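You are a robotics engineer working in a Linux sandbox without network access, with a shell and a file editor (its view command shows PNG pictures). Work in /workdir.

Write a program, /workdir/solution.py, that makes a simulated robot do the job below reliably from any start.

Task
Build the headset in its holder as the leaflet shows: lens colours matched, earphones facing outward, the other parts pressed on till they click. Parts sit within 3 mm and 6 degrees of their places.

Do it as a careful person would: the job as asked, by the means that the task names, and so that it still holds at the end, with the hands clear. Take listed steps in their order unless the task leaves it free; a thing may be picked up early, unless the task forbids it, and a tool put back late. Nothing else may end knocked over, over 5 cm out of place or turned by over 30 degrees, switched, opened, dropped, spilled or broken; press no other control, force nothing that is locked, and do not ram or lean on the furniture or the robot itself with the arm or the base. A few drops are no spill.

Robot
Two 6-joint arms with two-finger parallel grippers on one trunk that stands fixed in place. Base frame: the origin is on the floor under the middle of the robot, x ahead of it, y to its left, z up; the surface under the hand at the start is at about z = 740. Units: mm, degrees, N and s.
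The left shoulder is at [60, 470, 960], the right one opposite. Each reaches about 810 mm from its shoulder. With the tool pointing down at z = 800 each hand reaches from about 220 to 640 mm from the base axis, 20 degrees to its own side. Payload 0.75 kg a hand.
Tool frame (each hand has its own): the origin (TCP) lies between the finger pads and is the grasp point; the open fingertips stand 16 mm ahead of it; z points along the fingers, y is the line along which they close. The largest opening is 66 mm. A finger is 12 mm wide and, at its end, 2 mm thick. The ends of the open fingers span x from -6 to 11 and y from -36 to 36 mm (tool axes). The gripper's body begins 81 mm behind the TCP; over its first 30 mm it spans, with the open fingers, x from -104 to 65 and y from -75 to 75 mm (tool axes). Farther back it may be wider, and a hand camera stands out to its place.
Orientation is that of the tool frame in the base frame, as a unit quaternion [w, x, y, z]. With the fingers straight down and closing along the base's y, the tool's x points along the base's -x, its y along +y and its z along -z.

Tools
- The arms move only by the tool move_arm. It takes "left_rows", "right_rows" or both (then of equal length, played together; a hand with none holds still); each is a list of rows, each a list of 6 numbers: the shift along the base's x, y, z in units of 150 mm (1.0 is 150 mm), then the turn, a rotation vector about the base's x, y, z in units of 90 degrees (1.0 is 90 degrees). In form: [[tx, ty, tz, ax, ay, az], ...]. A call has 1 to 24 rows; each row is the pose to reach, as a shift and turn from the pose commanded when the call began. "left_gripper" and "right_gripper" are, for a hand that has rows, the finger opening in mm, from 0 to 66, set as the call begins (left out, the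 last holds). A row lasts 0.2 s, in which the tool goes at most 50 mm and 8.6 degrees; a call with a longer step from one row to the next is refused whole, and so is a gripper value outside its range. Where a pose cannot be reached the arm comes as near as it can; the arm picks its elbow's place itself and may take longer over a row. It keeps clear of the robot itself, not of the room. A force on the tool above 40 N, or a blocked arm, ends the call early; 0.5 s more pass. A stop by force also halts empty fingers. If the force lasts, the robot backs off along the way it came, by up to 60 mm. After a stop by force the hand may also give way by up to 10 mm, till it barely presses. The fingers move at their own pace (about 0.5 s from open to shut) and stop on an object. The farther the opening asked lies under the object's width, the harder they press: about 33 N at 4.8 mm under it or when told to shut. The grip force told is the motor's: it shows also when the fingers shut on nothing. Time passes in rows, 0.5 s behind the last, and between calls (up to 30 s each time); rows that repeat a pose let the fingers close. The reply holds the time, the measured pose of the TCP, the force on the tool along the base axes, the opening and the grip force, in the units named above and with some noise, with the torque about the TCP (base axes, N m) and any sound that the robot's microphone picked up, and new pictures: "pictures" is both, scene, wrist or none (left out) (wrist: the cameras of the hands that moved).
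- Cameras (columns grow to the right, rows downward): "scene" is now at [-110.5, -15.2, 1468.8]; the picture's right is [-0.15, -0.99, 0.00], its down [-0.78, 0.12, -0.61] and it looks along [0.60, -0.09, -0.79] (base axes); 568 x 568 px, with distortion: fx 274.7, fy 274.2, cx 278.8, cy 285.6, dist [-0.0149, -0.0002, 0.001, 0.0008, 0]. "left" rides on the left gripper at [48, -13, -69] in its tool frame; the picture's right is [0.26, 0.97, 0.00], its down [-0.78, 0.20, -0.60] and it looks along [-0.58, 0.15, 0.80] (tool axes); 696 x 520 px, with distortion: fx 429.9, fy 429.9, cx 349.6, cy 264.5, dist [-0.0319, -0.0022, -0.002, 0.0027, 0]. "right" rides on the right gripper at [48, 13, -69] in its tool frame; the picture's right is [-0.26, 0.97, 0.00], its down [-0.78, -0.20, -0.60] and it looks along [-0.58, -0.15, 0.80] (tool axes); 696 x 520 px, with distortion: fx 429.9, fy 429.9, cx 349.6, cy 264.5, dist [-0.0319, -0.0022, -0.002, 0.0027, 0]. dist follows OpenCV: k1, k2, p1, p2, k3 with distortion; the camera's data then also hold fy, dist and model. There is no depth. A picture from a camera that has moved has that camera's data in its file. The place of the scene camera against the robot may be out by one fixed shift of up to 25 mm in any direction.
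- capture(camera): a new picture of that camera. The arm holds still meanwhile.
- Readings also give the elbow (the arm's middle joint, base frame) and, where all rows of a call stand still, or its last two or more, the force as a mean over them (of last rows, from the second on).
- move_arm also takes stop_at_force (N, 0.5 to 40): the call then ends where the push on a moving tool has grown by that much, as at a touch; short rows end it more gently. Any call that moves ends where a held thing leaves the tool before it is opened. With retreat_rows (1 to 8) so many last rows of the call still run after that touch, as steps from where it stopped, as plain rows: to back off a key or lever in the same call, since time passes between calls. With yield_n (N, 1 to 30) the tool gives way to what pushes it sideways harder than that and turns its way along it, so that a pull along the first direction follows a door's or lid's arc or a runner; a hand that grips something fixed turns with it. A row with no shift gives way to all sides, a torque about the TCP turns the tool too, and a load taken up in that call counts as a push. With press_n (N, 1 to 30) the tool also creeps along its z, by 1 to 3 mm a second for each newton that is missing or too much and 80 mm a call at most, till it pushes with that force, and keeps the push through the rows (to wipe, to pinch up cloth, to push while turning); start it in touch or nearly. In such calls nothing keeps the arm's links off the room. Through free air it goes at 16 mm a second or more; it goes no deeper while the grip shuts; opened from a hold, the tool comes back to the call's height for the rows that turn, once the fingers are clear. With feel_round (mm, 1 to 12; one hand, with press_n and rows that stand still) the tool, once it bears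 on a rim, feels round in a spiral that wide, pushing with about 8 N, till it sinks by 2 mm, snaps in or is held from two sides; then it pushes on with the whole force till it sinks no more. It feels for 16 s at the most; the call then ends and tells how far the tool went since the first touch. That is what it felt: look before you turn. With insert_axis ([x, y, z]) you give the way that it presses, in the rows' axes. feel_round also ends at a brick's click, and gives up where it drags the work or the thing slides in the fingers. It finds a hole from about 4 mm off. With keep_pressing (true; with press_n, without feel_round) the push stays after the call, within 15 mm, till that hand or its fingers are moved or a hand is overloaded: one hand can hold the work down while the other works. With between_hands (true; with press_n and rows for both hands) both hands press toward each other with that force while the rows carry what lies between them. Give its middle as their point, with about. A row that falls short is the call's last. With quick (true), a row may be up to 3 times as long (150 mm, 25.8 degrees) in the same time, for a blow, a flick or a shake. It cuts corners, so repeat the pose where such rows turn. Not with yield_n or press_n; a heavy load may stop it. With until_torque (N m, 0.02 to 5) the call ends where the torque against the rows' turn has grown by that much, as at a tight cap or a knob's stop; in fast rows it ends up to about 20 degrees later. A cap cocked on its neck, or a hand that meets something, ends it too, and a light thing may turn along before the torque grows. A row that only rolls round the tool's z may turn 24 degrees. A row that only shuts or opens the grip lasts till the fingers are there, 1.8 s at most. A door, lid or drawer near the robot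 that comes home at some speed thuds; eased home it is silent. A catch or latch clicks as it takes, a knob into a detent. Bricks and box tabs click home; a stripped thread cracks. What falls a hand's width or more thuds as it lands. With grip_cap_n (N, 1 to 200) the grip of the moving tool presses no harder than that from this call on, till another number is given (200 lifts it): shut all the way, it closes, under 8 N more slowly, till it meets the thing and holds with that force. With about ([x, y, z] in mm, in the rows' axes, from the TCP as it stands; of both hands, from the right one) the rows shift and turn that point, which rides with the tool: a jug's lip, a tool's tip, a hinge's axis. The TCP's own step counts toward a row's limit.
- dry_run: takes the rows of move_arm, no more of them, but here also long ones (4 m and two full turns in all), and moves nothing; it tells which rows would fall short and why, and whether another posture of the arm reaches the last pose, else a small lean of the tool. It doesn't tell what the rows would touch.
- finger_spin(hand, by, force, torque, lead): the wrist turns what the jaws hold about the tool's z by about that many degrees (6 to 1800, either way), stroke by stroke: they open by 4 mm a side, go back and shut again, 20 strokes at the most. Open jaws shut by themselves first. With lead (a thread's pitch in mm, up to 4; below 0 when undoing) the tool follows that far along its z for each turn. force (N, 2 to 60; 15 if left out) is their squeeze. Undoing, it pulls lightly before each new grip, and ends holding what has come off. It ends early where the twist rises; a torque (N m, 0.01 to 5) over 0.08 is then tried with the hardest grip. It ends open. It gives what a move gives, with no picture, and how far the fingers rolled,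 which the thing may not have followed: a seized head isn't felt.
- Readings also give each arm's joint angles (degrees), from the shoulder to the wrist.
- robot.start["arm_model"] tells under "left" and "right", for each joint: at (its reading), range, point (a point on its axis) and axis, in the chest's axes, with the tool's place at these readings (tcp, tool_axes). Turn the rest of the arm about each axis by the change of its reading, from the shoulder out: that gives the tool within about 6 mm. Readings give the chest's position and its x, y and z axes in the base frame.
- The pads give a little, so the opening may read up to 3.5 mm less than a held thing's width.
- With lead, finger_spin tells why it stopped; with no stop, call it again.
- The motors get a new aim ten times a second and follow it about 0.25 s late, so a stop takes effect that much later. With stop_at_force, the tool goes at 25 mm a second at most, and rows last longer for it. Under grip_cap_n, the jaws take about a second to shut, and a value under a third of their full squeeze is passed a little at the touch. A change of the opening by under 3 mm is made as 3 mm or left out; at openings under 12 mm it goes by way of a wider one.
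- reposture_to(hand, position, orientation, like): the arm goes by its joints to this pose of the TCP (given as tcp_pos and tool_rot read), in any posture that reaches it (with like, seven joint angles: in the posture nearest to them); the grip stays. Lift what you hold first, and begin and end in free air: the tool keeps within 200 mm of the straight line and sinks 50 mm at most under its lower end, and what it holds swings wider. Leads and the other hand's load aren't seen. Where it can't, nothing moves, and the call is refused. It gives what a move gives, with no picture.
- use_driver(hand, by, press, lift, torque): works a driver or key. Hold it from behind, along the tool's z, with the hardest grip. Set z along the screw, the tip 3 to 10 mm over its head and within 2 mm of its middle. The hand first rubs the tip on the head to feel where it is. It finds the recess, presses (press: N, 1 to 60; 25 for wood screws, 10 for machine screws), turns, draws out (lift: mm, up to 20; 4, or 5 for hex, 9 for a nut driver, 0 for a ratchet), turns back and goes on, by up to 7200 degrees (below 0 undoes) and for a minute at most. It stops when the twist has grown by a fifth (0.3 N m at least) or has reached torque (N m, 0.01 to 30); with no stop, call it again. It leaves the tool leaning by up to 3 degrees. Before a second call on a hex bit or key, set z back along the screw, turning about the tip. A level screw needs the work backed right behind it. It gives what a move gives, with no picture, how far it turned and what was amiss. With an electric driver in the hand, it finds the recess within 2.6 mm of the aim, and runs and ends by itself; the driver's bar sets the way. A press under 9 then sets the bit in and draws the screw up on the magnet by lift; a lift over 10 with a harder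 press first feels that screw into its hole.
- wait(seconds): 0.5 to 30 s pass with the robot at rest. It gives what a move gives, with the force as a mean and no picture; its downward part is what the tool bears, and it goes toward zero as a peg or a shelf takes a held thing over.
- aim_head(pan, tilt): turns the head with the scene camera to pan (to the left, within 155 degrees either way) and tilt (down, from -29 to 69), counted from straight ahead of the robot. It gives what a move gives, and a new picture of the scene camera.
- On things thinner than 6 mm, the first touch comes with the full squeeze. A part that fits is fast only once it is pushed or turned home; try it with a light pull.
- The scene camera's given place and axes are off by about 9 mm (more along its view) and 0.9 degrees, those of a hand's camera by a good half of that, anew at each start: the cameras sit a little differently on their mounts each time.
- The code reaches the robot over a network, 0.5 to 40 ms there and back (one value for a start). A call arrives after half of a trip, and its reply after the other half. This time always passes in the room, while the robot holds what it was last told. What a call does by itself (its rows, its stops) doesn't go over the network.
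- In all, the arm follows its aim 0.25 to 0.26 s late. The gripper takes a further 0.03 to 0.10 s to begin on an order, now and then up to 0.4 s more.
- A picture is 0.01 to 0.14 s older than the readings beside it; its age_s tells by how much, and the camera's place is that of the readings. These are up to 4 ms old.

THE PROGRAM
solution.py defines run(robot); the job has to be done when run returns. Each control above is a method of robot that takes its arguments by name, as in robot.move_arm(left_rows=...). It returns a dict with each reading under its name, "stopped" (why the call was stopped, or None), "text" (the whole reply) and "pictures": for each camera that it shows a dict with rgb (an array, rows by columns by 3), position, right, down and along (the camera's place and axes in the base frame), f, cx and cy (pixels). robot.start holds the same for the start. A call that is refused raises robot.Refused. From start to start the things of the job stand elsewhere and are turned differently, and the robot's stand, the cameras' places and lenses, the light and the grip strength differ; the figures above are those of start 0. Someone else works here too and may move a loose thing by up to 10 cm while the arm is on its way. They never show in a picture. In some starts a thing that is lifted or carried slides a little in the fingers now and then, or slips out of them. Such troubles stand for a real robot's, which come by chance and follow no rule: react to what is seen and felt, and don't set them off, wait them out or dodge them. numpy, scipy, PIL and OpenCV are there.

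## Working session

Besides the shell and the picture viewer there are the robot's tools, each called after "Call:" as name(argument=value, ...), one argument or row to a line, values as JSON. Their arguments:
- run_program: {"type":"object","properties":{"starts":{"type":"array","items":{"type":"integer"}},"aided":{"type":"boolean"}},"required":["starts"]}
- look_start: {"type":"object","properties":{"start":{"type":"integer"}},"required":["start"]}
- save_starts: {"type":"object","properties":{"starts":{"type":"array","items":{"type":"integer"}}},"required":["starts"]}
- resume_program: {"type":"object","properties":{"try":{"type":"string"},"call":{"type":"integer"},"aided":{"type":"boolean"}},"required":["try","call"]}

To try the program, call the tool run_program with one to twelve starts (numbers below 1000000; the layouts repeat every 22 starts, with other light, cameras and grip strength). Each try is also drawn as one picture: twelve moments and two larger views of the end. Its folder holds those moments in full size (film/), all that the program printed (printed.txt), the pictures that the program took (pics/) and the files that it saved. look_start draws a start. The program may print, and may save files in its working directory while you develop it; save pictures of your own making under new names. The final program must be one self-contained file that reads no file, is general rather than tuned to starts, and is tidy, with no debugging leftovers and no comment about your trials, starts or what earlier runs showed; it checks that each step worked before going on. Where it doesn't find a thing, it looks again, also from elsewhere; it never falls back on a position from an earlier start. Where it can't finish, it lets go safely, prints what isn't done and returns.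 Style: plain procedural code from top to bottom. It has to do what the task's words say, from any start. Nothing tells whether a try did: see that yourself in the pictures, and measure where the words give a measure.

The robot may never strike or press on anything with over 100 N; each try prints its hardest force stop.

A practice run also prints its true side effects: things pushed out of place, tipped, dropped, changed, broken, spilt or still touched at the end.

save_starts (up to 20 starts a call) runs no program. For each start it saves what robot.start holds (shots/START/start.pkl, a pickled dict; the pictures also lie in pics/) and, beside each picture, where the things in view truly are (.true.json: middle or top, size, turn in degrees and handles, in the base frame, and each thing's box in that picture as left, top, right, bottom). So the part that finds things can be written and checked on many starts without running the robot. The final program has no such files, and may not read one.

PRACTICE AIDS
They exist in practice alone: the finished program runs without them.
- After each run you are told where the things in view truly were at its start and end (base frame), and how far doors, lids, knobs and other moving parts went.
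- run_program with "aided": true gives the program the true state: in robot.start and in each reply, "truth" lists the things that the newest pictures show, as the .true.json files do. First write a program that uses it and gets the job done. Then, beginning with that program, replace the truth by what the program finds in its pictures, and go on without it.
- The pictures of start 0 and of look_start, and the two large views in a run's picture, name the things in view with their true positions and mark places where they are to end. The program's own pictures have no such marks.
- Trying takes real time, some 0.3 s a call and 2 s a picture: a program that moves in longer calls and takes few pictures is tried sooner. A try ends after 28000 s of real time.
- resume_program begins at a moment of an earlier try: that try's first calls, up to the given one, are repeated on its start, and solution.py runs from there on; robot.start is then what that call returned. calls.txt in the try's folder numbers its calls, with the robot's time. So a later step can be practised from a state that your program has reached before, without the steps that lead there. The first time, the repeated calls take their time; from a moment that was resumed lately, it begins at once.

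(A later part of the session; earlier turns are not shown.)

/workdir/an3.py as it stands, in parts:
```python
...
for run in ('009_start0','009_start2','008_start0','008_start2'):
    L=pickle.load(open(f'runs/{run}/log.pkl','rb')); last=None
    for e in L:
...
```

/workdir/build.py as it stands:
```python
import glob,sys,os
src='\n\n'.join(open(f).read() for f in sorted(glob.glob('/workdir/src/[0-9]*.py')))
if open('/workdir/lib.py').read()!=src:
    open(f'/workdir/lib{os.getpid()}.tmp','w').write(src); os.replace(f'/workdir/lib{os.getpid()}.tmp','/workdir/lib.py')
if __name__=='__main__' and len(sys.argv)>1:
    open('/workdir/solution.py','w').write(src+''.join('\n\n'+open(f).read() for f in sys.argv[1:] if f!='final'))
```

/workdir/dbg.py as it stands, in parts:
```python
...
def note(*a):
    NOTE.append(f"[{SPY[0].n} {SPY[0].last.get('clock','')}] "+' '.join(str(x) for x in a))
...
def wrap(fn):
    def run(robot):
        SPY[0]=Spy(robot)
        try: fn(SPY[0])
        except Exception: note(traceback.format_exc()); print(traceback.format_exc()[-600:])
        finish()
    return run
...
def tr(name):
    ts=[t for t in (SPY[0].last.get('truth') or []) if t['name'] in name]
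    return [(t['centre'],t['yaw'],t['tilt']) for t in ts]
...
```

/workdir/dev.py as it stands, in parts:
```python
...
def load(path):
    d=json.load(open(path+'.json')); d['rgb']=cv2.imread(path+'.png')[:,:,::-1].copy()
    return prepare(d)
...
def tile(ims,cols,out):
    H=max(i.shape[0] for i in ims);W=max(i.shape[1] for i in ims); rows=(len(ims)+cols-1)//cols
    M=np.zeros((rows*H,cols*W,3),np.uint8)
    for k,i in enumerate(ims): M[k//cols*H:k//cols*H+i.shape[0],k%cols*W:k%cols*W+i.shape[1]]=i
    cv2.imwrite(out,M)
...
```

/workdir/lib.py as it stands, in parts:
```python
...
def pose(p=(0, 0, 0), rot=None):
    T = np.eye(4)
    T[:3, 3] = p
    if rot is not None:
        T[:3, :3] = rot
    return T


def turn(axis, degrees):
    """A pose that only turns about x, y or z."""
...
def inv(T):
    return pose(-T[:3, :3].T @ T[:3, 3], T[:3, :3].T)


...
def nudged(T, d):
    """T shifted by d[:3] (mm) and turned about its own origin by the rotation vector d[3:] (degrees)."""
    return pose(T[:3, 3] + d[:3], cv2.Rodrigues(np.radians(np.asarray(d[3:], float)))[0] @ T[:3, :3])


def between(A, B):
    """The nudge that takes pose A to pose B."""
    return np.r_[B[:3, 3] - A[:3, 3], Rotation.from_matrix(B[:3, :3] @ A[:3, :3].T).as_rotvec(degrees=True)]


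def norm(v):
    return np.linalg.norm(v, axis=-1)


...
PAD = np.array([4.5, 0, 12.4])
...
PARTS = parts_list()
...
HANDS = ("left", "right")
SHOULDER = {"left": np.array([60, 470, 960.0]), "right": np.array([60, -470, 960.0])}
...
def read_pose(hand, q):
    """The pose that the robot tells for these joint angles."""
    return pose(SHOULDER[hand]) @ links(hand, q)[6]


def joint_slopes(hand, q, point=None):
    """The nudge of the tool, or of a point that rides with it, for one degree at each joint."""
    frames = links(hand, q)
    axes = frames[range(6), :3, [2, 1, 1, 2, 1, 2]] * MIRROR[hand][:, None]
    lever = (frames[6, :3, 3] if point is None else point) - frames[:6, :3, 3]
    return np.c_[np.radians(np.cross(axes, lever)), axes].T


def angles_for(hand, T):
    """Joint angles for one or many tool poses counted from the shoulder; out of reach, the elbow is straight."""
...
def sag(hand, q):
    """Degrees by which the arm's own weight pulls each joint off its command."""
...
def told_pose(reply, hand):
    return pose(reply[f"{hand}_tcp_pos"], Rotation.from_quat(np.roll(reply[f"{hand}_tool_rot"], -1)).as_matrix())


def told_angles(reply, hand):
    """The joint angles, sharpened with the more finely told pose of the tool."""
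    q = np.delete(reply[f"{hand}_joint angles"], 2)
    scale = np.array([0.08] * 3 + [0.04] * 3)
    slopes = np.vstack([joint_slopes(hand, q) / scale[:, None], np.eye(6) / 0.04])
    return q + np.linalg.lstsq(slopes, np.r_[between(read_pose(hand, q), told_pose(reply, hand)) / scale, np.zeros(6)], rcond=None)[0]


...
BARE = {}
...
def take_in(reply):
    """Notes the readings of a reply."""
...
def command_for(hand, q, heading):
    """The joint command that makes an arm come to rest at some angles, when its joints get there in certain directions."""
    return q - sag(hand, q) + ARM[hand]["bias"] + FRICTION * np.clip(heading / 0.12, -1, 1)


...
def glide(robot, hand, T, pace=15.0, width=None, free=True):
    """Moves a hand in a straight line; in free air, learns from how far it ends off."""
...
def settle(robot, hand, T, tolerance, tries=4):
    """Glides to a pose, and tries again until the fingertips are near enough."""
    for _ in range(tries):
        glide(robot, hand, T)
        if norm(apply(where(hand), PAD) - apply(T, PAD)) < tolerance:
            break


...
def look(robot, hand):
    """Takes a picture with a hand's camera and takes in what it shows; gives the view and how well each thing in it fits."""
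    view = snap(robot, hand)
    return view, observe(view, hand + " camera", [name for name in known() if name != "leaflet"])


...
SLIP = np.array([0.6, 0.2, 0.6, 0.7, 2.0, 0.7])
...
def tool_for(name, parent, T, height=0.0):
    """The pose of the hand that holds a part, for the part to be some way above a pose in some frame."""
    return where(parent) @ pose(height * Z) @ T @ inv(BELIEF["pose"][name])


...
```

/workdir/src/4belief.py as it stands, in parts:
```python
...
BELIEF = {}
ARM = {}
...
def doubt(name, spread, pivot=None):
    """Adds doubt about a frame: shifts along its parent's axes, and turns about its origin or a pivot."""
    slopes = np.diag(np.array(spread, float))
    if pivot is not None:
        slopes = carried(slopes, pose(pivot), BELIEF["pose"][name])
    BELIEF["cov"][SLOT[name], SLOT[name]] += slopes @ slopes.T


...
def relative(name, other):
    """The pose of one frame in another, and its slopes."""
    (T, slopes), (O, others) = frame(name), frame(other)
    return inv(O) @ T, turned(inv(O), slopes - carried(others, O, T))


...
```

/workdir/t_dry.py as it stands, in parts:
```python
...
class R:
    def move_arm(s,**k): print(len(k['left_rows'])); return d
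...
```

```bash
cd /workdir; ls runs; cat runs/010_start0/notes.txt | cut -c1-260 | sed -n 1,120p
```

```text
002_start1
004_start0
005_start0
006_start5
007_start5
007_start7
007_start8
008_start0
008_start1
008_start18
008_start2
008_start3
008_start8
009_start0
009_start2
010_start0
010_start21
010_start5
[3 6.4] obs scene camera {'body': 0.8, 'holder': 0.82}
[6 ] obs left camera {'left': 0.7}
[8 ] obs left camera {'left': 0.73}
[10 ] obs left camera {'left': 0.74}
[12 ] obs left camera {'body': 0.78, 'holder': 0.82, 'left strap arm': 0.79, 'right strap ar': 0.79}
[14 ] obs left camera {'body': 0.75, 'holder': 0.79, 'right earphone': 0.76}
[16 ] obs left camera {'body': 0.78, 'holder': 0.79, 'right earphone': 0.82}
[18 ] obs left camera {'body': 0.8, 'holder': 0.8, 'blue lens barr': 0.8, 'right earphone': 0.81, 'nose guard': 0.62}
[20 ] obs left camera {'face cushion': 0.62, 'blue lens barr': 0.77, 'blue lens ring': 0.78}
[22 ] obs left camera {'blue lens barr': 0.79, 'face cushion': 0.61, 'holder': 0.77}
[24 ] obs left camera {'body': 0.79, 'holder': 0.79, 'right earphone': 0.7, 'strap dial': 0.83, 'face cushion': 0.68}
[28 ] obs right camera {'right': 0.79}
[30 ] obs right camera {'right': 0.76}
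[32 ] obs right camera {'right': 0.74}
[34 ] obs right camera {'body': 0.8, 'holder': 0.82, 'face cushion': 0.59, 'right strap ar': 0.79, 'orange lens ba': 0.83, 'right earphone': 0.85, 'left strap arm': 0.75, 'blue lens ring': 0.55, 'nose guard': 0.54}
[36 ] obs right camera {'body': 0.74, 'holder': 0.77, 'orange lens ba': 0.78, 'orange lens ri': 0.73, 'face cushion': 0.51, 'strap dial': 0.74, 'nose guard': 0.82, 'left strap arm': 0.75, 'right strap ar': 0.76}
[38 ] obs right camera {'body': 0.78, 'holder': 0.73, 'face cushion': 0.51, 'right earphone': 0.83, 'orange lens ba': 0.78, 'nose guard': 0.73, 'blue lens ring': 0.53}
[40 ] obs right camera {'body': 0.79, 'holder': 0.79, 'face cushion': 0.52, 'left strap arm': 0.62, 'right strap ar': 0.59, 'orange lens ba': 0.82, 'right earphone': 0.86, 'strap dial': 0.84, 'orange lens ri': 0.81, 'nose guard': 0.83}
[42 ] obs right camera {'holder': 0.82, 'right strap ar': 0.58, 'body': 0.79, 'left earphone': 0.84, 'strap dial': 0.86, 'left strap arm': 0.7, 'right earphone': 0.87}
[44 ] obs right camera {}
[45 75.6] missing []
[45 75.6] MARK surveyed
[45 75.6] blue lens barrel 2.374029641163198 left 976 body
[47 ] obs left camera {'blue lens barr': 0.7, 'face cushion': 0.69, 'blue lens ring': 0.78}
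[49 ] obs left camera {'blue lens barr': 0.77, 'face cushion': 0.57}
[55 ] obs left camera {'blue lens barr': 0.78, 'face cushion': 0.42}
[55 ] held 40.3 [ 1.41 -0.   -0.62  0.54  0.56  0.34]
[57 ] obs left camera {'body': 0.75, 'blue lens barr': 0.67, 'face cushion': 0.8, 'holder': 0.8, 'nose guard': 0.78}
[59 ] obs left camera {'body': 0.72, 'blue lens barr': 0.67, 'holder': 0.82}
[59 ] err [-0.22 -0.65 14.21 -0.25 -0.27 -0.36] [0.13 0.13 0.11 0.34 0.32 0.62]
[59 ] MARK hover blue lens barrel
[64 95.8] off 3 err [ 4.58  0.26  8.26  0.01 -0.38  0.04]
[65 96.9]   down 5 [ 3.67  0.27  7.37  0.03 -0.22 -0.1 ] [-5.6, 8.8, 3.9] 
[66 98.5]   down 1 [ 4.59 -1.54  7.21 -0.42 -0.5  -0.07] [-1.3, 1.3, 5.6] 
[67 100.4]   down -4 [ 5.73 -3.23  7.22 -0.99 -0.76 -0.  ] [0.3, 0.0, 7.5] 'clock: 100.4\nleft_tcp_pos: [449.9, -81.6, 822.6]\nleft_tool_rot: [0.167, 0.765, -0.578, 0.23]\nleft_ft_force: [0.3, 0.0, 7.5]\nleft_ft_torque: [0.14, -0.04, 0.07]\nleft_gripper_width:
[68 ] obs left camera {'body': 0.72, 'blue lens barr': 0.65, 'holder': 0.8}
[68 ]   seen [ 5.3  -3.9   7.33 -0.65 -0.8   0.02] [([455.0, -86.0, 808.0], 76.0, 1)] [([447.0, -114.0, 777.0], -90.0, 0)]
[70 ] obs left camera {'body': 0.68, 'blue lens barr': 0.69, 'holder': 0.81}
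[75 106.8] off 2 err [ 1.52 -0.16 12.04  0.2  -0.01 -0.3 ]
[76 108.3]   down 5 [ 0.92 -1.26  7.81 -0.25  0.02 -0.33] [-0.4, 1.5, 3.8] 
[77 109.9]   down 1 [ 0.93 -0.97  6.28 -0.23  0.23  0.31] [-7.0, 10.2, 6.3] 
[78 111.8]   down -4 [ 1.13 -1.19  5.83 -0.46  0.16 -0.07] [-8.7, 12.1, 10.2] 'clock: 111.8\nleft_tcp_pos: [446.3, -79.4, 821.1]\nleft_tool_rot: [0.171, 0.768, -0.576, 0.222]\nleft_ft_force: [-8.7, 12.1, 10.2]\nleft_ft_torque: [0.15, 0.12, 0.07]\nleft_gripper_
[79 ] obs left camera {'body': 0.62, 'blue lens barr': 0.7, 'holder': 0.76}
[79 ]   seen [ 0.7  -0.14  6.35 -0.52 -0.12 -0.25] [([451.0, -84.0, 807.0], 77.0, 1)] [([448.0, -116.0, 777.0], -90.0, 0)]
[81 ] obs left camera {'body': 0.69, 'blue lens barr': 0.66, 'holder': 0.81}
[86 118.1] off 1.3 err [ 0.62  0.23  8.11 -0.02  0.44  0.41]
[87 119.3]   down 5 [ 0.73 -0.97  7.74 -0.27 -0.03 -0.23] [-0.3, -0.8, 2.8] 
[88 120.8]   down 1 [ 0.79 -1.04  7.34 -0.24 -0.08 -0.14] [-3.9, 3.7, 4.4] 
[89 122.8]   down -4 [ 0.94 -1.11  6.08 -0.58 -0.11 -0.33] [-8.3, 9.6, 9.3] 'clock: 122.8\nleft_tcp_pos: [446.2, -79.2, 821.2]\nleft_tool_rot: [0.172, 0.768, -0.576, 0.223]\nleft_ft_force: [-8.3, 9.6, 9.3]\nleft_ft_torque: [0.1, 0.19, -0.05]\nleft_gripper_widt
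[90 ] obs left camera {'body': 0.66, 'blue lens barr': 0.69, 'holder': 0.78}
[90 ]   seen [ 0.53 -0.12  6.28 -0.62 -0.27 -0.42] [([451.0, -84.0, 807.0], 77.0, 1)] [([448.0, -116.0, 777.0], -90.0, 0)]
[92 ] obs left camera {'body': 0.65, 'blue lens barr': 0.68, 'holder': 0.78}
[97 128.9] off 0.7 err [ 0.81  0.38  9.29  0.07 -0.09 -0.02]
[98 130.2]   down 5 [ 1.91 -1.01 10.21 -0.35 -0.4  -0.02] [-1.9, 4.0, 0.8] 
[99 131.9]   down 1 [ 2.13 -1.98  7.95 -0.75 -0.55  0.02] [1.9, -3.2, 2.6] 
[100 133.9]   down -4 [ 2.74 -2.69  7.09 -0.9  -0.72 -0.1 ] [-5.0, 5.6, 3.1] 'clock: 133.9\nleft_tcp_pos: [447.6, -80.3, 822.5]\nleft_tool_rot: [0.171, 0.767, -0.574, 0.229]\nleft_ft_force: [-5.0, 5.6, 3.1]\nleft_ft_torque: [0.02, 0.06, 0.01]\nleft_gripper_wid
[101 ] obs left camera {'body': 0.72, 'blue lens barr': 0.67, 'holder': 0.79}
[101 ]   seen [ 2.56 -2.89  7.35 -0.83 -0.67 -0.17] [([453.0, -85.0, 808.0], 77.0, 1)] [([447.0, -114.0, 777.0], -90.0, 0)]
[103 ] obs left camera {'body': 0.72, 'blue lens barr': 0.65, 'holder': 0.78}
[108 140.0] off 0 err [ 0.82  0.22 10.74  0.04 -0.28 -0.29]
[109 141.3]   down 5 [ 1.12 -1.35  9.59 -0.57 -0.22  0.2 ] [2.1, -1.6, 1.6] 
[110 143.1]   down 1 [ 2.42 -1.52  7.09 -0.58 -0.8  -0.16] [-5.8, 7.0, 3.6] 
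[111 145.1]   down -4 [ 2.68 -3.61  7.39 -1.26 -0.25  0.43] [-8.3, 9.9, 5.0] 'clock: 145.1\nleft_tcp_pos: [447.8, -80.7, 822.8]\nleft_tool_rot: [0.174, 0.771, -0.568, 0.23]\nleft_ft_force: [-8.3, 9.9, 5.0]\nleft_ft_torque: [0.0, -0.14, 0.05]\nleft_gripper_widt
[112 ] obs left camera {'body': 0.73, 'blue lens barr': 0.67, 'holder': 0.78}
[112 ]   seen [ 2.9  -3.46  7.51 -1.1  -0.28  0.36] [([453.0, -85.0, 808.0], 78.0, 2)] [([447.0, -114.0, 777.0], -90.0, 0)]
[114 ] obs left camera {'body': 0.73, 'blue lens barr': 0.69, 'holder': 0.83}
[115 149.2]   press -6 [ 0.64 -3.1   6.18 -1.01 -0.17  0.13] [-4.8, 7.3, 10.5] 'clock: 149.2\nleft_tcp_pos: [445.5, -81.1, 821.6]\nleft_tool_rot: [0.174, 0.771, -0.569, 0.228]\nleft_ft_force: [-4.8, 7.3, 10.5]\nleft_ft_torque: [-0.07, 0.06, 0.01]\nleft_gripper
[116 151.6]   press -9 [ 1.39 -3.22  5.94 -1.39 -0.06 -0.01] [-8.4, 13.5, 14.5] 'clock: 151.6\nleft_tcp_pos: [446.4, -81.0, 821.3]\nleft_tool_rot: [0.177, 0.77, -0.569, 0.229]\nleft_ft_force: [-8.4, 13.5, 14.5]\nleft_ft_torque: [0.26, 0.23, -0.06]\nleft_grippe
[117 154.1]   press -12 [ 1.58 -3.33  5.75 -1.88  0.07 -0.29] [-13.9, 21.1, 17.5] 'clock: 154.1\nleft_tcp_pos: [446.8, -80.8, 821.0]\nleft_tool_rot: [0.181, 0.768, -0.57, 0.23]\nleft_ft_force: [-13.9, 21.1, 17.5]\nleft_ft_torque: [0.19, 0.17, -0.07]\nleft_grip
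[118 157.1]   press -15 [ 1.38 -3.93  5.39 -2.55  0.18 -0.77] [-9.9, 15.3, 19.9] 'clock: 157.1\nleft_tcp_pos: [446.9, -81.0, 820.5]\nleft_tool_rot: [0.187, 0.765, -0.572, 0.232]\nleft_ft_force: [-9.9, 15.3, 19.9]\nleft_ft_torque: [0.26, 0.31, -0.17]\nleft_grip
[119 ] obs left camera {'body': 0.65, 'blue lens barr': 0.58, 'holder': 0.77}
[119 ]   seen [ 0.85 -2.41  6.39 -2.74 -0.22 -0.69] [([451.0, -85.0, 807.0], 78.0, 3)] [([448.0, -116.0, 777.0], -90.0, 0)]
[122 ] obs left camera {'body': 0.71, 'face cushion': 0.43, 'holder': 0.81, 'nose guard': 0.76, 'blue lens barr': 0.12}
[122 ]   left [ 4.66 -4.63 -0.35 -3.51 -0.73  0.06] [([450.0, -81.0, 806.0], 79.0, 9)] [([447.0, -115.0, 777.0], -90.0, 0)]
[122 ] orange lens barrel 0.22318490800446886 right 684 body
[125 ] obs right camera {'body': 0.68, 'holder': 0.77, 'orange lens ba': 0.78, 'face cushion': 0.51, 'blue lens barr': 0.64}
[127 ] obs right camera {'orange lens ba': 0.7, 'holder': 0.72, 'body': 0.53, 'face cushion': 0.54}
[134 ] obs right camera {'orange lens ba': 0.61, 'body': 0.67, 'holder': 0.77, 'face cushion': 0.46}
[134 ] held 40.5 [-0.02 -0.19  0.6   0.24 -0.22 -0.04]
[136 ] obs right camera {'body': 0.74, 'orange lens ba': 0.53, 'right earphone': 0.79, 'strap dial': 0.8, 'holder': 0.76, 'blue lens barr': 0.16}
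[138 ] obs right camera {'body': 0.77, 'orange lens ba': 0.51, 'right earphone': 0.81, 'strap dial': 0.78, 'blue lens barr': 0.3}
[138 ] err [ 1.93 -1.15 13.2   0.09 -0.05 -0.29] [0.08 0.08 0.11 0.21 0.18 0.63]
[138 ] MARK hover orange lens barrel
[143 185.9] off 3 err [-1.02  4.92  8.55  0.22  0.08 -0.14]
[144 187.2]   down 5 [ 0.67  5.43  7.21  0.37 -0.36 -0.04] [-0.5, 1.5, 5.0] 
[145 188.8]   down 1 [ 1.01  5.64  7.1   0.43 -0.44  0.01] [0.0, 0.6, 8.9] 
[146 190.7]   down -4 [ 2.39  6.44  6.98  0.92 -0.84  0.15] [-4.9, -2.8, 13.2] 'clock: 190.7\nleft_tcp_pos: [352.3, 497.9, 1092.4]\nleft_tool_rot: [0.043, -0.044, 0.998, 0.003]\nleft_ft_force: [2.2, -0.4, 0.3]\nleft_ft_torque: [-0.03, 0.01, 0.04]\nleft_gripper
[147 ] obs right camera {'body': 0.73, 'orange lens ba': 0.54, 'right earphone': 0.78, 'strap dial': 0.75, 'blue lens barr': 0.13}
[147 ]   seen [ 1.86  5.58  7.48  1.04 -0.67  0.29] [([453.0, -141.0, 808.0], 179.0, 1)] [([448.0, -114.0, 777.0], -90.0, 0)]
[149 ] obs right camera {'body': 0.77, 'orange lens ba': 0.54, 'right earphone': 0.81, 'strap dial': 0.77, 'blue lens barr': 0.12}
[151 194.7] off 2 err [-0.26  1.71  8.92 -0.01  0.09  0.12]
[152 195.8]   down 5 [ 1.32  2.88  7.38  0.19 -0.44 -0.32] [-0.6, -1.5, 2.7] 
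[153 197.3]   down 1 [ 1.53  4.39  7.5   0.61 -0.48  0.14] [-0.6, 0.7, 8.6] 
[154 199.3]   down -4 [ 3.13  5.11  7.02  0.8  -1.01 -0.11] [2.0, 0.8, 13.9] 'clock: 199.3\nleft_tcp_pos: [352.1, 498.1, 1092.5]\nleft_tool_rot: [0.043, -0.044, 0.998, 0.003]\nleft_ft_force: [1.1, -0.2, 0.3]\nleft_ft_torque: [-0.03, 0.02, 0.04]\nleft_gripper_w
[155 ] obs right camera {'body': 0.77, 'orange lens ba': 0.52, 'right earphone': 0.78, 'strap dial': 0.78, 'blue lens barr': 0.16}
[155 ]   seen [ 2.63  4.96  7.36  0.73 -0.72 -0.08] [([453.0, -142.0, 808.0], 179.0, 0)] [([448.0, -114.0, 777.0], -90.0, 0)]
[157 ] obs right camera {'body': 0.77, 'orange lens ba': 0.54, 'right earphone': 0.79, 'strap dial': 0.77, 'blue lens barr': 0.17}
[162 206.0] off 1.3 err [-0.08  0.14  8.37 -0.21 -0.04  0.11]
[163 207.1]   down 5 [-0.15 -0.14  7.37 -0.15 -0.03  0.03] [-6.8, -5.5, 1.4] 
[164 208.7]   down 1 [-0.01  0.88  6.71  0.14 -0.06 -0.08] [-2.9, -4.0, 4.9] 
[165 210.6]   down -4 [-0.11  0.57  5.54  0.04 -0.15 -0.07] [-2.2, -2.3, 9.2] 'clock: 210.6\nleft_tcp_pos: [351.8, 498.2, 1092.7]\nleft_tool_rot: [0.043, -0.044, 0.998, 0.003]\nleft_ft_force: [1.5, -0.6, 0.4]\nleft_ft_torque: [-0.02, -0.01, 0.03]\nleft_gripper
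[166 ] obs right camera {'body': 0.77, 'orange lens ba': 0.56, 'right earphone': 0.8, 'strap dial': 0.78, 'blue lens barr': 0.2}
[166 ]   seen [-0.11  0.14  5.86  0.08 -0.09 -0.02] [([451.0, -146.0, 806.0], 179.0, 0)] [([448.0, -114.0, 777.0], -90.0, 0)]
[168 ] obs right camera {'orange lens ba': 0.49, 'right earphone': 0.8, 'strap dial': 0.75, 'body': 0.16, 'blue lens barr': 0.1}
[170 214.4] off 0.7 err [ 0.62  0.32  9.58 -0.19 -0.17  0.22]
[171 215.8]   down 5 [-0.42  1.25  7.44  0.23 -0.05 -0.09] [1.3, -0.9, 3.4] 
[172 217.3]   down 1 [-0.05  1.37  7.43  0.24 -0.18 -0.11] [-4.4, -3.0, 6.1] 
[173 219.3]   down -4 [ 1.86  2.99  7.55  0.71 -0.75 -0.03] [-0.6, -1.0, 14.3] 'clock: 219.3\nleft_tcp_pos: [351.7, 498.3, 1092.8]\nleft_tool_rot: [0.044, -0.044, 0.998, 0.003]\nleft_ft_force: [0.7, 0.1, 0.5]\nleft_ft_torque: [0.02, 0.0, 0.03]\nleft_gripper_wi
[174 ] obs right camera {'body': 0.77, 'orange lens ba': 0.51, 'right earphone': 0.79, 'strap dial': 0.76, 'blue lens barr': 0.14}
[174 ]   seen [ 2.69  2.71  7.46  0.86 -0.87 -0.09] [([453.0, -143.0, 808.0], 179.0, 2)] [([447.0, -114.0, 777.0], -90.0, 0)]
[176 ] obs right camera {'body': 0.69, 'orange lens ba': 0.48, 'right earphone': 0.79, 'strap dial': 0.73, 'blue lens barr': 0.16}
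[181 226.2] off 0 err [-0.69 -0.82  9.01 -0.13  0.16  0.18]
[182 227.5]   down 5 [-0.63 -0.39  6.07 -0.    0.22 -0.03] [-3.7, -3.9, 5.4] 
[183 228.8]   down 1 [ 0.12 -0.1   5.14  0.04 -0.06  0.04] [-1.3, -1.5, 10.1] 
[184 230.6]   down -4 [ 1.05  0.65  4.22  0.18 -0.4   0.07] [-4.8, -3.7, 13.2] 'clock: 230.6\nleft_tcp_pos: [351.6, 498.3, 1092.9]\nleft_tool_rot: [0.044, -0.044, 0.998, 0.003]\nleft_ft_force: [0.2, 0.7, 0.0]\nleft_ft_torque: [-0.01, 0.02, 0.02]\nleft_gripper_
[185 ] obs right camera {'body': 0.77, 'orange lens ba': 0.57, 'right earphone': 0.79, 'strap dial': 0.79, 'blue lens barr': 0.23}
[185 ]   seen [-0.18  0.12  4.55  0.24 -0.47  0.26] [([450.0, -146.0, 805.0], 179.0, 1)] [([448.0, -114.0, 777.0], -90.0, 0)]
[187 ] obs right camera {'orange lens ba': 0.53, 'right earphone': 0.8, 'strap dial': 0.76, 'body': 0.14, 'blue lens barr': 0.13}
[188 234.6]   press -6 [-0.35 -0.25  3.99  0.1   0.06 -0.09] [-1.5, -1.2, 14.7] 'clock: 234.6\nleft_tcp_pos: [351.6, 498.4, 1093.0]\nleft_tool_rot: [0.044, -0.044, 0.998, 0.003]\nleft_ft_force: [0.2, -0.6, 0.3]\nleft_ft_torque: [-0.02, -0.02, 0.04]\nleft_gripp
[189 236.8]   press -9 [ 0.48  0.11  0.59  0.14 -0.16 -0.08] [-5.8, -3.0, 15.7] 'clock: 236.8\nleft_tcp_pos: [351.6, 498.4, 1093.0]\nleft_tool_rot: [0.044, -0.044, 0.998, 0.003]\nleft_ft_force: [0.0, 0.0, -0.4]\nleft_ft_torque: [0.01, 0.0, -0.02]\nleft_gripper
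```

View /workdir/start0/pics/000_scene.png

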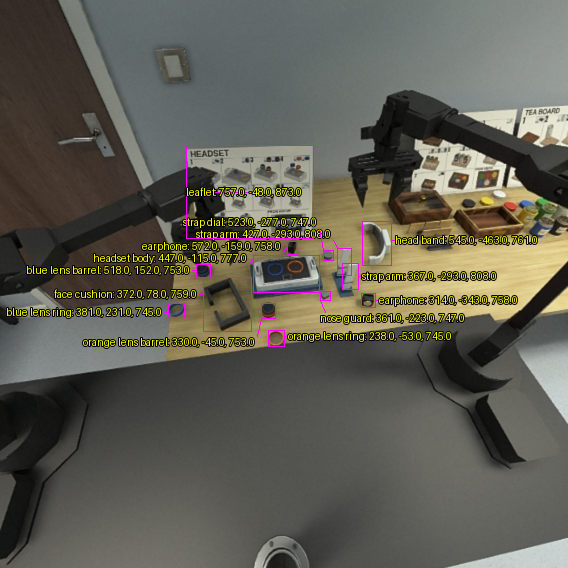

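```bash
cd /workdir; cat >> dbg.py <<'EOF'
def resume(robot,cands):
    """load the mark whose call fits robot.start best"""
    def sig(r):
        if 'left_tcp_pos' in r: return np.r_[r['left_tcp_pos'],r['right_tcp_pos']]
        return np.tile(list(r['pictures'].values())[0]['position'],2)
    best=None
    for run in cands:
        L=pickle.load(open(f'/workdir/runs/{run}/log.pkl','rb')); calls={e[1]:e[4] for e in L if e[0]=='call'}
        for e in L:
            if e[0]=='mark':
                d=norm(sig(calls[e[1]])-sig(robot.start))+abs(calls[e[1]].get('clock',0)-robot.start.get('clock',0))*.01
                if best is None or d<=best[0]: best=(d,run,e)
    d,run,e=best; B,A=copy.deepcopy(e[3]); B['cov']=B['cov'].astype(float); BELIEF.update(B); ARM.update(A); BARE.update(e[4])
    note('resumed',run,e[1],e[2],round(d,2)); return e[2]
def extra(r):
    keep=[l for l in r['text'].split('\n') if not l.startswith(('left_','right_','chest','head pan','clock'))]
    return ' | '.join(keep)[:500]
EOF
cat > e4.py <<'EOF'
def main(robot):
    tag=resume(robot,['010_start0','010_start5','010_start21']); name=tag[6:]; hand=BELIEF['parent'][name]
    d=PARTS[name]['depth']; T=PARTS[name]['goal']; R=relative(name,'body')[0]
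    T=T@turn('z',np.degrees(np.arctan2(R[1,0],R[0,0])))
    err=lambda: between(T,relative(name,'body')[0])
    for k,(o,f,w) in enumerate((((2,0,0),8,3),((0,-2,0),8,3),((-2,1,0),6,2),((0,0,0),25,3),((0,0,0),25,3))):
        settle(robot,hand,tool_for(name,'body',pose(o)@T,d+2),1,2); note('off',o,'err',err())
        r=glide(robot,hand,tool_for(name,'body',pose(o)@T,d-1.5),2,free=False); note('  down',err(),r[hand+'_ft_force'])
        a0=ARM[hand]['aim']; t0=r['clock']
        r=take_in(robot.move_arm(**{hand+'_rows':[[0]*6]*2},press_n=f,feel_round=w,insert_axis=[0,0,-1]))
        note('  felt',f,w,round(r['clock']-t0,1),err(),r[hand+'_ft_force'],r['stopped'],r.get('heard'),extra(r))
        p1=told_pose(r,hand); note('   told-aim0',between(a0,p1))
        look(robot,hand); note('  seen',err(),tr(name),tr('headset body'))
        if r.get('heard'): break
        r=take_in(robot.move_arm(**{hand+'_rows':[[0,0,z/150,0,0,0] for z in (6,12,18,18,18)]}))
        ARM[hand]['aim']=read_pose(hand,command_for(hand,ARM[hand]['q'],ARM[hand]['q']-angles_for(hand,pose(-SHOULDER[hand])@p1)))
        a1=pose(-18*Z)@ARM[hand]['aim']
        note('   est aim after - aim0',between(a0,a1),' - told',between(p1,a1))
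        doubt(name,SLIP/2,PAD); look(robot,hand); note('  up',err(),between(inv(PARTS[name]['grasps'][0]),BELIEF['pose'][name])[:3])
run=wrap(main)
EOF
python3 build.py dbg.py e4.py; grep -h MARK runs/010_start*/notes.txt
```

```text
[45 75.6] MARK surveyed
[59 ] MARK hover blue lens barrel
[138 ] MARK hover orange lens barrel
[45 80.0] MARK surveyed
[61 ] MARK hover blue lens barrel
[143 ] MARK hover orange lens barrel
[41 80.3] MARK surveyed
[57 ] MARK hover blue lens barrel
[129 ] MARK hover orange lens barrel
```

Call:
resume_program(
  try="010_start0",
  call=59,
  aided=true,
)

```text
start 0: the program ran to its end; ended at 94 s after 2 calls; force stops 0; side effects: hs barrel blue is still touched; hs barrel blue does not stay where it was left; picture: runs/011_start0/film.png
truly, at the start (base frame, mm): earphone middle [572.0, -159.0, 758.0], turned 63.0 degrees; earphone middle [314.0, -343.0, 758.0], turned 162.0 degrees; nose guard middle [361.0, -223.0, 747.0], turned 111.0 degrees; blue lens barrel middle [518.0, 152.0, 753.0], turned 31.0 degrees; orange lens barrel middle [330.0, -45.0, 753.0], turned 179.0 degrees; blue lens ring middle [381.0, 231.0, 745.0], turned -108.0 degrees; orange lens ring middle [238.0, -53.0, 745.0], turned -36.0 degrees; face cushion middle [372.0, 78.0, 759.0], turned -161.0 degrees; strap arm middle [367.0, -293.0, 808.0], turned 0.0 degrees; strap arm middle [427.0, -293.0, 808.0], turned 0.0 degrees; head band middle [545.0, -463.0, 761.0], turned -12.0 degrees; strap dial middle [523.0, -277.0, 747.0], turned -167.0 degrees; headset body middle [447.0, -115.0, 777.0], turned -90.0 degrees; leaflet middle [757.0, -48.0, 873.0], turned -97.0 degrees
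truly, at the end (base frame, mm): earphone middle [572.0, -159.0, 758.0], turned 63.0 degrees; earphone middle [314.0, -343.0, 758.0], turned 162.0 degrees; nose guard middle [361.0, -223.0, 747.0], turned 111.0 degrees; blue lens barrel middle [450.0, -83.0, 814.0], turned 76.0 degrees; orange lens barrel middle [330.0, -45.0, 753.0], turned 179.0 degrees; blue lens ring middle [381.0, 231.0, 745.0], turned -108.0 degrees; orange lens ring middle [238.0, -53.0, 745.0], turned -36.0 degrees; face cushion middle [372.0, 78.0, 759.0], turned -161.0 degrees; strap arm middle [367.0, -293.0, 808.0], turned 0.0 degrees; strap arm middle [427.0, -293.0, 808.0], turned 0.0 degrees; head band middle [545.0, -463.0, 761.0], turned -12.0 degrees; strap dial middle [523.0, -277.0, 747.0], turned -167.0 degrees; headset body middle [447.0, -115.0, 777.0], turned -90.0 degrees; leaflet middle [757.0, -48.0, 873.0], turned -97.0 degrees
68, in main
    settle(robot,hand,tool_for(name,'body',pose(o)@T,d+2),1,2); note('off',o,'err',err())
    ~~~~~~^^^^^^^^^^^^^^^^^^^^^^^^^^^^^^^^^^^^^^^^^^^^^^^^^^^^
  File "solution.py", line 1165, in settle
    glide(robot, hand, T)
    ~~~~~^^^^^^^^^^^^^^^^
  File "solution.py", line 1156, in glide
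    reply = play(robot, hand, steps_along(hand, [commanded(hand)] + commands + commands[-1:]) + commands[-1:], width)
  File "solution.py", line 1101, in play
    raise Trouble(f"the {hand} arm stopped: {reply['stopped'] or 'out of reach'}")
<run_path>.Trouble: the right arm stopped: out of reach
```

```bash
cd /workdir; head -5 runs/011_start0/notes.txt; cat runs/011_start0/calls.txt | sed -n '1,3p;55,64p' | cut -c1-150; python3 - <<'EOF'
import pickle
L=pickle.load(open('runs/011_start0/log.pkl','rb'))
print({k:(v if k not in('text','truth','arm_model') else '...') for k,v in L[0][4].items()})
EOF
```

```text
[0 90.9] resumed 010_start0 138 hover orange lens barrel 415.98
[2 93.9] Traceback (most recent call last):
  File "solution.py", line 1334, in run
    try: fn(SPY[0])
         ~~^^^^^^^^
1 3.6 s move_arm
2 5.3 s move_arm
3 6.4 s aim_head
55 86.3 s capture
56 89.5 s move_arm
57 89.5 s capture
58 90.9 s move_arm
59 90.9 s capture
60 91.9 s move_arm
61 93.9 s move_arm
{'stopped': None, 'text': '...', 'clock': 90.9, 'left_tcp_pos': [444.2, -79.1, 829.7], 'left_tool_rot': [0.166, 0.765, -0.581, 0.223], 'left_ft_force': [1.2, -1.5, 2.5], 'left_ft_torque': [0.1, 0.05, 0.03], 'left_gripper_width': 40.3, 'left_gripper_force': 32.7, 'left_joint angles': [51.6, 55.7, 0.0, 49.9, 16.6, 45.2, 148.4], 'left_elbow': [234.8, 250.0, 1080.0], 'right_tcp_pos': [355.1, -497.6, 1092.3], 'right_tool_rot': [0.043, 0.045, 0.998, -0.002], 'right_ft_force': [2.3, -0.2, 1.0], 'right_ft_torque': [0.02, -0.04, 0.03], 'right_gripper_width': 65.7, 'right_gripper_force': 0.1, 'right_joint angles': [-5.4, -14.9, 0.0, 100.0, 0.1, 90.1, -0.2], 'right_elbow': [40.0, -468.1, 1265.0], 'chest position': [0.1, 0.1, 959.9], 'chest axes': [[1.0, 0.0, 0.0], [0.0, 1.0, 0.0], [0.0, 0.0, 1.0]], 'head pan, tilt':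 [0.0, 44.9], 'taken': '', 'truth': '...', 'pictures': {'left': {'position': array([456.7, -79.8, 914.2]), 'right': array([-0.8725, -0.4701,  0.1331]), 'down': array([-0.4619,  0.8824,  0.0885]), 'along': array([-0.1591,  0.0158, -0.9872]), 'f': 429.9, 'cx': 349.6, 'cy': 264.5, 'fy': 429.9, 'dist': array([-0.0319, -0.0022, -0.002 ,  0.0027,  0.    ]), 'model': 'radial', 'age_s': 0.046}}, 'arm_model': '...'}
```

```bash
cd /workdir; python3 - <<'EOF'
s=open('dbg.py').read()
s=s.replace("""        if 'left_tcp_pos' in r: return np.r_[r['left_tcp_pos'],r['right_tcp_pos']]
        return np.tile(list(r['pictures'].values())[0]['position'],2)
""","""        return np.r_[r['left_tcp_pos'],r['right_tcp_pos'],r['clock']*.02]
""").replace("calls={e[1]:e[4] for e in L if e[0]=='call'}","last=None").replace("""            if e[0]=='mark':
                d=norm(sig(calls[e[1]])-sig(robot.start))+abs(calls[e[1]].get('clock',0)-robot.start.get('clock',0))*.01
""","""            if e[0]=='call' and 'left_tcp_pos' in e[4]: last=e[4]
            if e[0]=='mark':
                d=norm(sig(last)-sig(robot.start))
""")
open('dbg.py','w').write(s)
EOF
python3 build.py dbg.py e4.py
```

```text
(no output)
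```

Call:
resume_program(
  try="010_start0",
  call=59,
  aided=true,
)

```text
start 0: the program ran to its end; ended at 146 s after 19 calls; force stops 0; side effects: hs barrel blue is still touched; picture: runs/012_start0/film.png
truly, at the start (base frame, mm): earphone middle [572.0, -159.0, 758.0], turned 63.0 degrees; earphone middle [314.0, -343.0, 758.0], turned 162.0 degrees; nose guard middle [361.0, -223.0, 747.0], turned 111.0 degrees; blue lens barrel middle [518.0, 152.0, 753.0], turned 31.0 degrees; orange lens barrel middle [330.0, -45.0, 753.0], turned 179.0 degrees; blue lens ring middle [381.0, 231.0, 745.0], turned -108.0 degrees; orange lens ring middle [238.0, -53.0, 745.0], turned -36.0 degrees; face cushion middle [372.0, 78.0, 759.0], turned -161.0 degrees; strap arm middle [367.0, -293.0, 808.0], turned 0.0 degrees; strap arm middle [427.0, -293.0, 808.0], turned 0.0 degrees; head band middle [545.0, -463.0, 761.0], turned -12.0 degrees; strap dial middle [523.0, -277.0, 747.0], turned -167.0 degrees; headset body middle [447.0, -115.0, 777.0], turned -90.0 degrees; leaflet middle [757.0, -48.0, 873.0], turned -97.0 degrees
truly, at the end (base frame, mm): earphone middle [572.0, -159.0, 758.0], turned 63.0 degrees; earphone middle [314.0, -343.0, 758.0], turned 162.0 degrees; nose guard middle [361.0, -223.0, 747.0], turned 111.0 degrees; blue lens barrel middle [449.0, -81.0, 802.0], turned 79.0 degrees; orange lens barrel middle [330.0, -45.0, 753.0], turned 179.0 degrees; blue lens ring middle [381.0, 231.0, 745.0], turned -108.0 degrees; orange lens ring middle [238.0, -53.0, 745.0], turned -36.0 degrees; face cushion middle [372.0, 78.0, 759.0], turned -161.0 degrees; strap arm middle [367.0, -293.0, 808.0], turned 0.0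 degrees; strap arm middle [427.0, -293.0, 808.0], turned 0.0 degrees; head band middle [545.0, -463.0, 761.0], turned -12.0 degrees; strap dial middle [523.0, -277.0, 747.0], turned -167.0 degrees; headset body middle [446.0, -114.0, 777.0], turned -90.0 degrees; leaflet middle [757.0, -48.0, 873.0], turned -97.0 degrees; short divider middle [507.0, -680.0, 766.0], turned -90.0 degrees; short divider middle [547.0, -680.0, 766.0], turned -90.0 degrees
```

```bash
cd /workdir; cat runs/012_start0/notes.txt | cut -c1-700
```

```text
[0 90.9] resumed 010_start0 59 hover blue lens barrel 0.3
[2 93.1] off (2, 0, 0) err [ 2.89  0.11  9.19 -0.03 -0.07  0.01]
[3 94.2]   down [ 4.16 -0.91  7.3  -0.3  -0.31  0.18] [2.4, -2.7, 4.3]
[4 111.7]   felt 8 3 17.5 [ 4.68 -1.31  6.18 -1.48 -0.58 -0.47] [3.7, -3.9, 9.5] None None left joints allow a turn about the tool's z of: [320.0, -20.0] | the left tool went since the first touch: [-0.8, 1.9, -1.0]
[4 111.7]    told-aim0 [ 2.3   4.24 -9.88 -0.44  0.13 -0.19]
[5 ] obs left camera {'body': 0.55, 'blue lens barr': 0.57, 'holder': 0.76}
[5 ]   seen [ 3.8  -0.26  7.04 -1.17 -0.86 -0.69] [([454.0, -84.0, 808.0], 76.0, 1)] [([448.0, -116.0, 777.0], -90.0, 0)]
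[6 113.5]    est aim after - aim0 [ 1.51 -0.31  0.8  -0.87 -0.82 -0.14]  - told [-0.8  -4.54 10.67 -0.43 -0.94  0.05]
[7 ] obs left camera {'body': 0.64, 'blue lens barr': 0.74, 'holder': 0.77}
[7 ]   up [ 0.43  4.99  7.36  1.14 -0.77 -0.79] [-21.1   -0.24  11.52]
[9 115.6] off (0, -2, 0) err [-0.48  0.5   6.52  0.32  0.5   0.36]
[10 116.8]   down [ 0.43 -0.59  6.19  0.36  0.36  0.02] [-9.9, 12.9, 7.6]
[11 133.5]   felt 8 3 16.7 [-0.28  0.56  2.3  -1.14 -1.62  3.13] [5.5, -6.2, 8.8] None None left joints allow a turn about the tool's z of: [320.0, -20.0] | the left tool went since the first touch: [-2.1, 1.3, -4.1]
[11 133.5]    told-aim0 [ -2.59  12.76 -20.06   0.52   0.14   3.84]
[12 ] obs left camera {'body': 0.71, 'blue lens barr': 0.71, 'holder': 0.85}
[12 ]   seen [ 0.03 -0.09  2.21 -0.86 -1.53  2.99] [([450.0, -83.0, 803.0], 81.0, 0)] [([447.0, -115.0, 777.0], -90.0, 0)]
[13 135.3]    est aim after - aim0 [ 3.95  6.92 -6.76 -1.51 -1.48  3.13]  - told [ 6.53 -5.84 13.3  -1.98 -1.68 -0.71]
[14 ] obs left camera {'blue lens barr': 0.7, 'holder': 0.8, 'body': 0.07}
[14 ]   up [-1.58  1.7   3.14 -0.64 -1.11  2.44] [-21.03  -0.21  11.44]
[16 137.6] off (-2, 1, 0) err [-2.3   3.05  5.49  0.34  0.69  0.75]
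[17 138.5]   down [-2.48  2.23  4.23  0.11  0.28  0.19] [8.4, -9.5, 2.7]
[18 146.3]   felt 6 2 7.8 [-1.92  2.19  1.51 -0.64 -0.31  0.03] [-5.3, 5.0, -1.5] stopped in row 2 (left hand): it sank and bears again, or is held from two sides; the commanded pose is now the measured one snap left joints allow a turn about the tool's z of: [320.0, -30.0] | the left tool went since the first touch: [0.0, 0.2, -0.8] | heard: snap | stopped in row 2 (left hand): it sank and bears again, or is held from two sides; the commanded pose is now the measured one
[18 146.3]    told-aim0 [ -1.25  11.66 -23.26   1.3    1.53   1.09]
[19 ] obs left camera {'body': 0.46, 'blue lens barr': 0.71, 'holder': 0.75}
[19 ]   seen [-0.92  0.78  0.32 -1.63 -0.54  0.2 ] [([449.0, -81.0, 802.0], 79.0, 4)] [([446.0, -114.0, 777.0], -90.0, 0)]
```

```bash
cd /workdir; cat > an4.py <<'EOF'
from dv import *
import sys
def data(run):
    L=pickle.load(open(f'runs/{run}/log.pkl','rb')); calls=[e for e in L if e[0]=='call']; out=[]
    for e,nx in zip(calls,calls[1:]):
        if e[2]!='move_arm' or e[4]['stopped'] or 'press_n' in e[3] or 'short by' in e[4]['text']: continue
        for h in HANDS:
            if h+'_rows' in e[3]:
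                r=np.array(e[3][h+'_rows'][-1])*[150,150,150,90,90,90]; aim=nudged(e[5][h],r)
                q=told_angles(e[4],h); c=angles_for(h,pose(-SHOULDER[h])@aim)
                J=joint_slopes(h,q); w=np.r_[e[4][h+'_ft_force'],e[4][h+'_ft_torque']]
                tau=np.degrees(J[:3].T@w[:3])/1000+J[3:].T@w[3:]
                out.append((e[1],h=='left',*q,*(c-q+sag(h,q)),*(-tau),norm(r),e[4][h+'_gripper_width']))
    return np.array(out)
if __name__=='__main__':
  for run in sys.argv[1:]:
    D=data(run)
    for side in (1,0):
        d=D[D[:,1]==side]
        s=''
        for j in range(6):
            lag,tau=d[:,8+j],d[:,14+j]
            a=np.polyfit(lag,tau,1); s+=f' | j{j} C {1/a[0]:.3f} r {np.corrcoef(lag,tau)[0,1]:.2f} sd {lag.std():.2f}/{tau.std():.2f}'
        print(run,side,len(d),s)
EOF
python3 an4.py 010_start0 010_start5 010_start21
```

```text
010_start0 1 74  | j0 C 1.474 r 0.26 sd 0.23/0.59 | j1 C 0.535 r 0.70 sd 0.89/2.37 | j2 C 0.379 r 0.66 sd 0.44/1.74 | j3 C 5.041 r 0.27 sd 0.24/0.18 | j4 C 0.712 r 0.43 sd 0.43/1.38 | j5 C 13.504 r 0.47 sd 0.34/0.05
010_start0 0 67  | j0 C 1.098 r 0.57 sd 0.27/0.43 | j1 C 0.473 r 0.72 sd 0.96/2.82 | j2 C 0.386 r 0.76 sd 0.52/1.75 | j3 C 2.047 r 0.52 sd 0.20/0.18 | j4 C 1.730 r 0.27 sd 0.47/1.00 | j5 C 7.519 r 0.73 sd 0.32/0.06
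010_start5 1 128  | j0 C 1.378 r 0.36 sd 0.20/0.40 | j1 C 0.542 r 0.60 sd 0.83/2.54 | j2 C 0.433 r 0.60 sd 0.54/2.07 | j3 C 7.666 r 0.19 sd 0.21/0.14 | j4 C 2.001 r 0.13 sd 0.38/1.48 | j5 C 7.997 r 0.69 sd 0.30/0.06
010_start5 0 10  | j0 C -52.515 r -0.01 sd 0.28/0.47 | j1 C -2.668 r -0.66 sd 0.68/0.39 | j2 C 0.313 r 0.94 sd 0.53/1.79 | j3 C 3.626 r 0.21 sd 0.17/0.23 | j4 C -0.859 r -0.11 sd 0.14/1.44 | j5 C 5.712 r 0.90 sd 0.31/0.06
010_start21 1 75  | j0 C 1.334 r 0.33 sd 0.22/0.50 | j1 C 0.661 r 0.56 sd 0.87/2.33 | j2 C 0.505 r 0.55 sd 0.55/1.97 | j3 C 8.091 r 0.18 sd 0.25/0.17 | j4 C 1.235 r 0.22 sd 0.39/1.45 | j5 C 7.271 r 0.68 sd 0.36/0.07
010_start21 0 71  | j0 C 1.178 r 0.42 sd 0.19/0.40 | j1 C 0.399 r 0.73 sd 0.76/2.62 | j2 C 0.509 r 0.47 sd 0.47/1.96 | j3 C 3.344 r 0.30 sd 0.17/0.17 | j4 C 0.762 r 0.46 sd 0.48/1.39 | j5 C 5.490 r 0.72 sd 0.29/0.07
```

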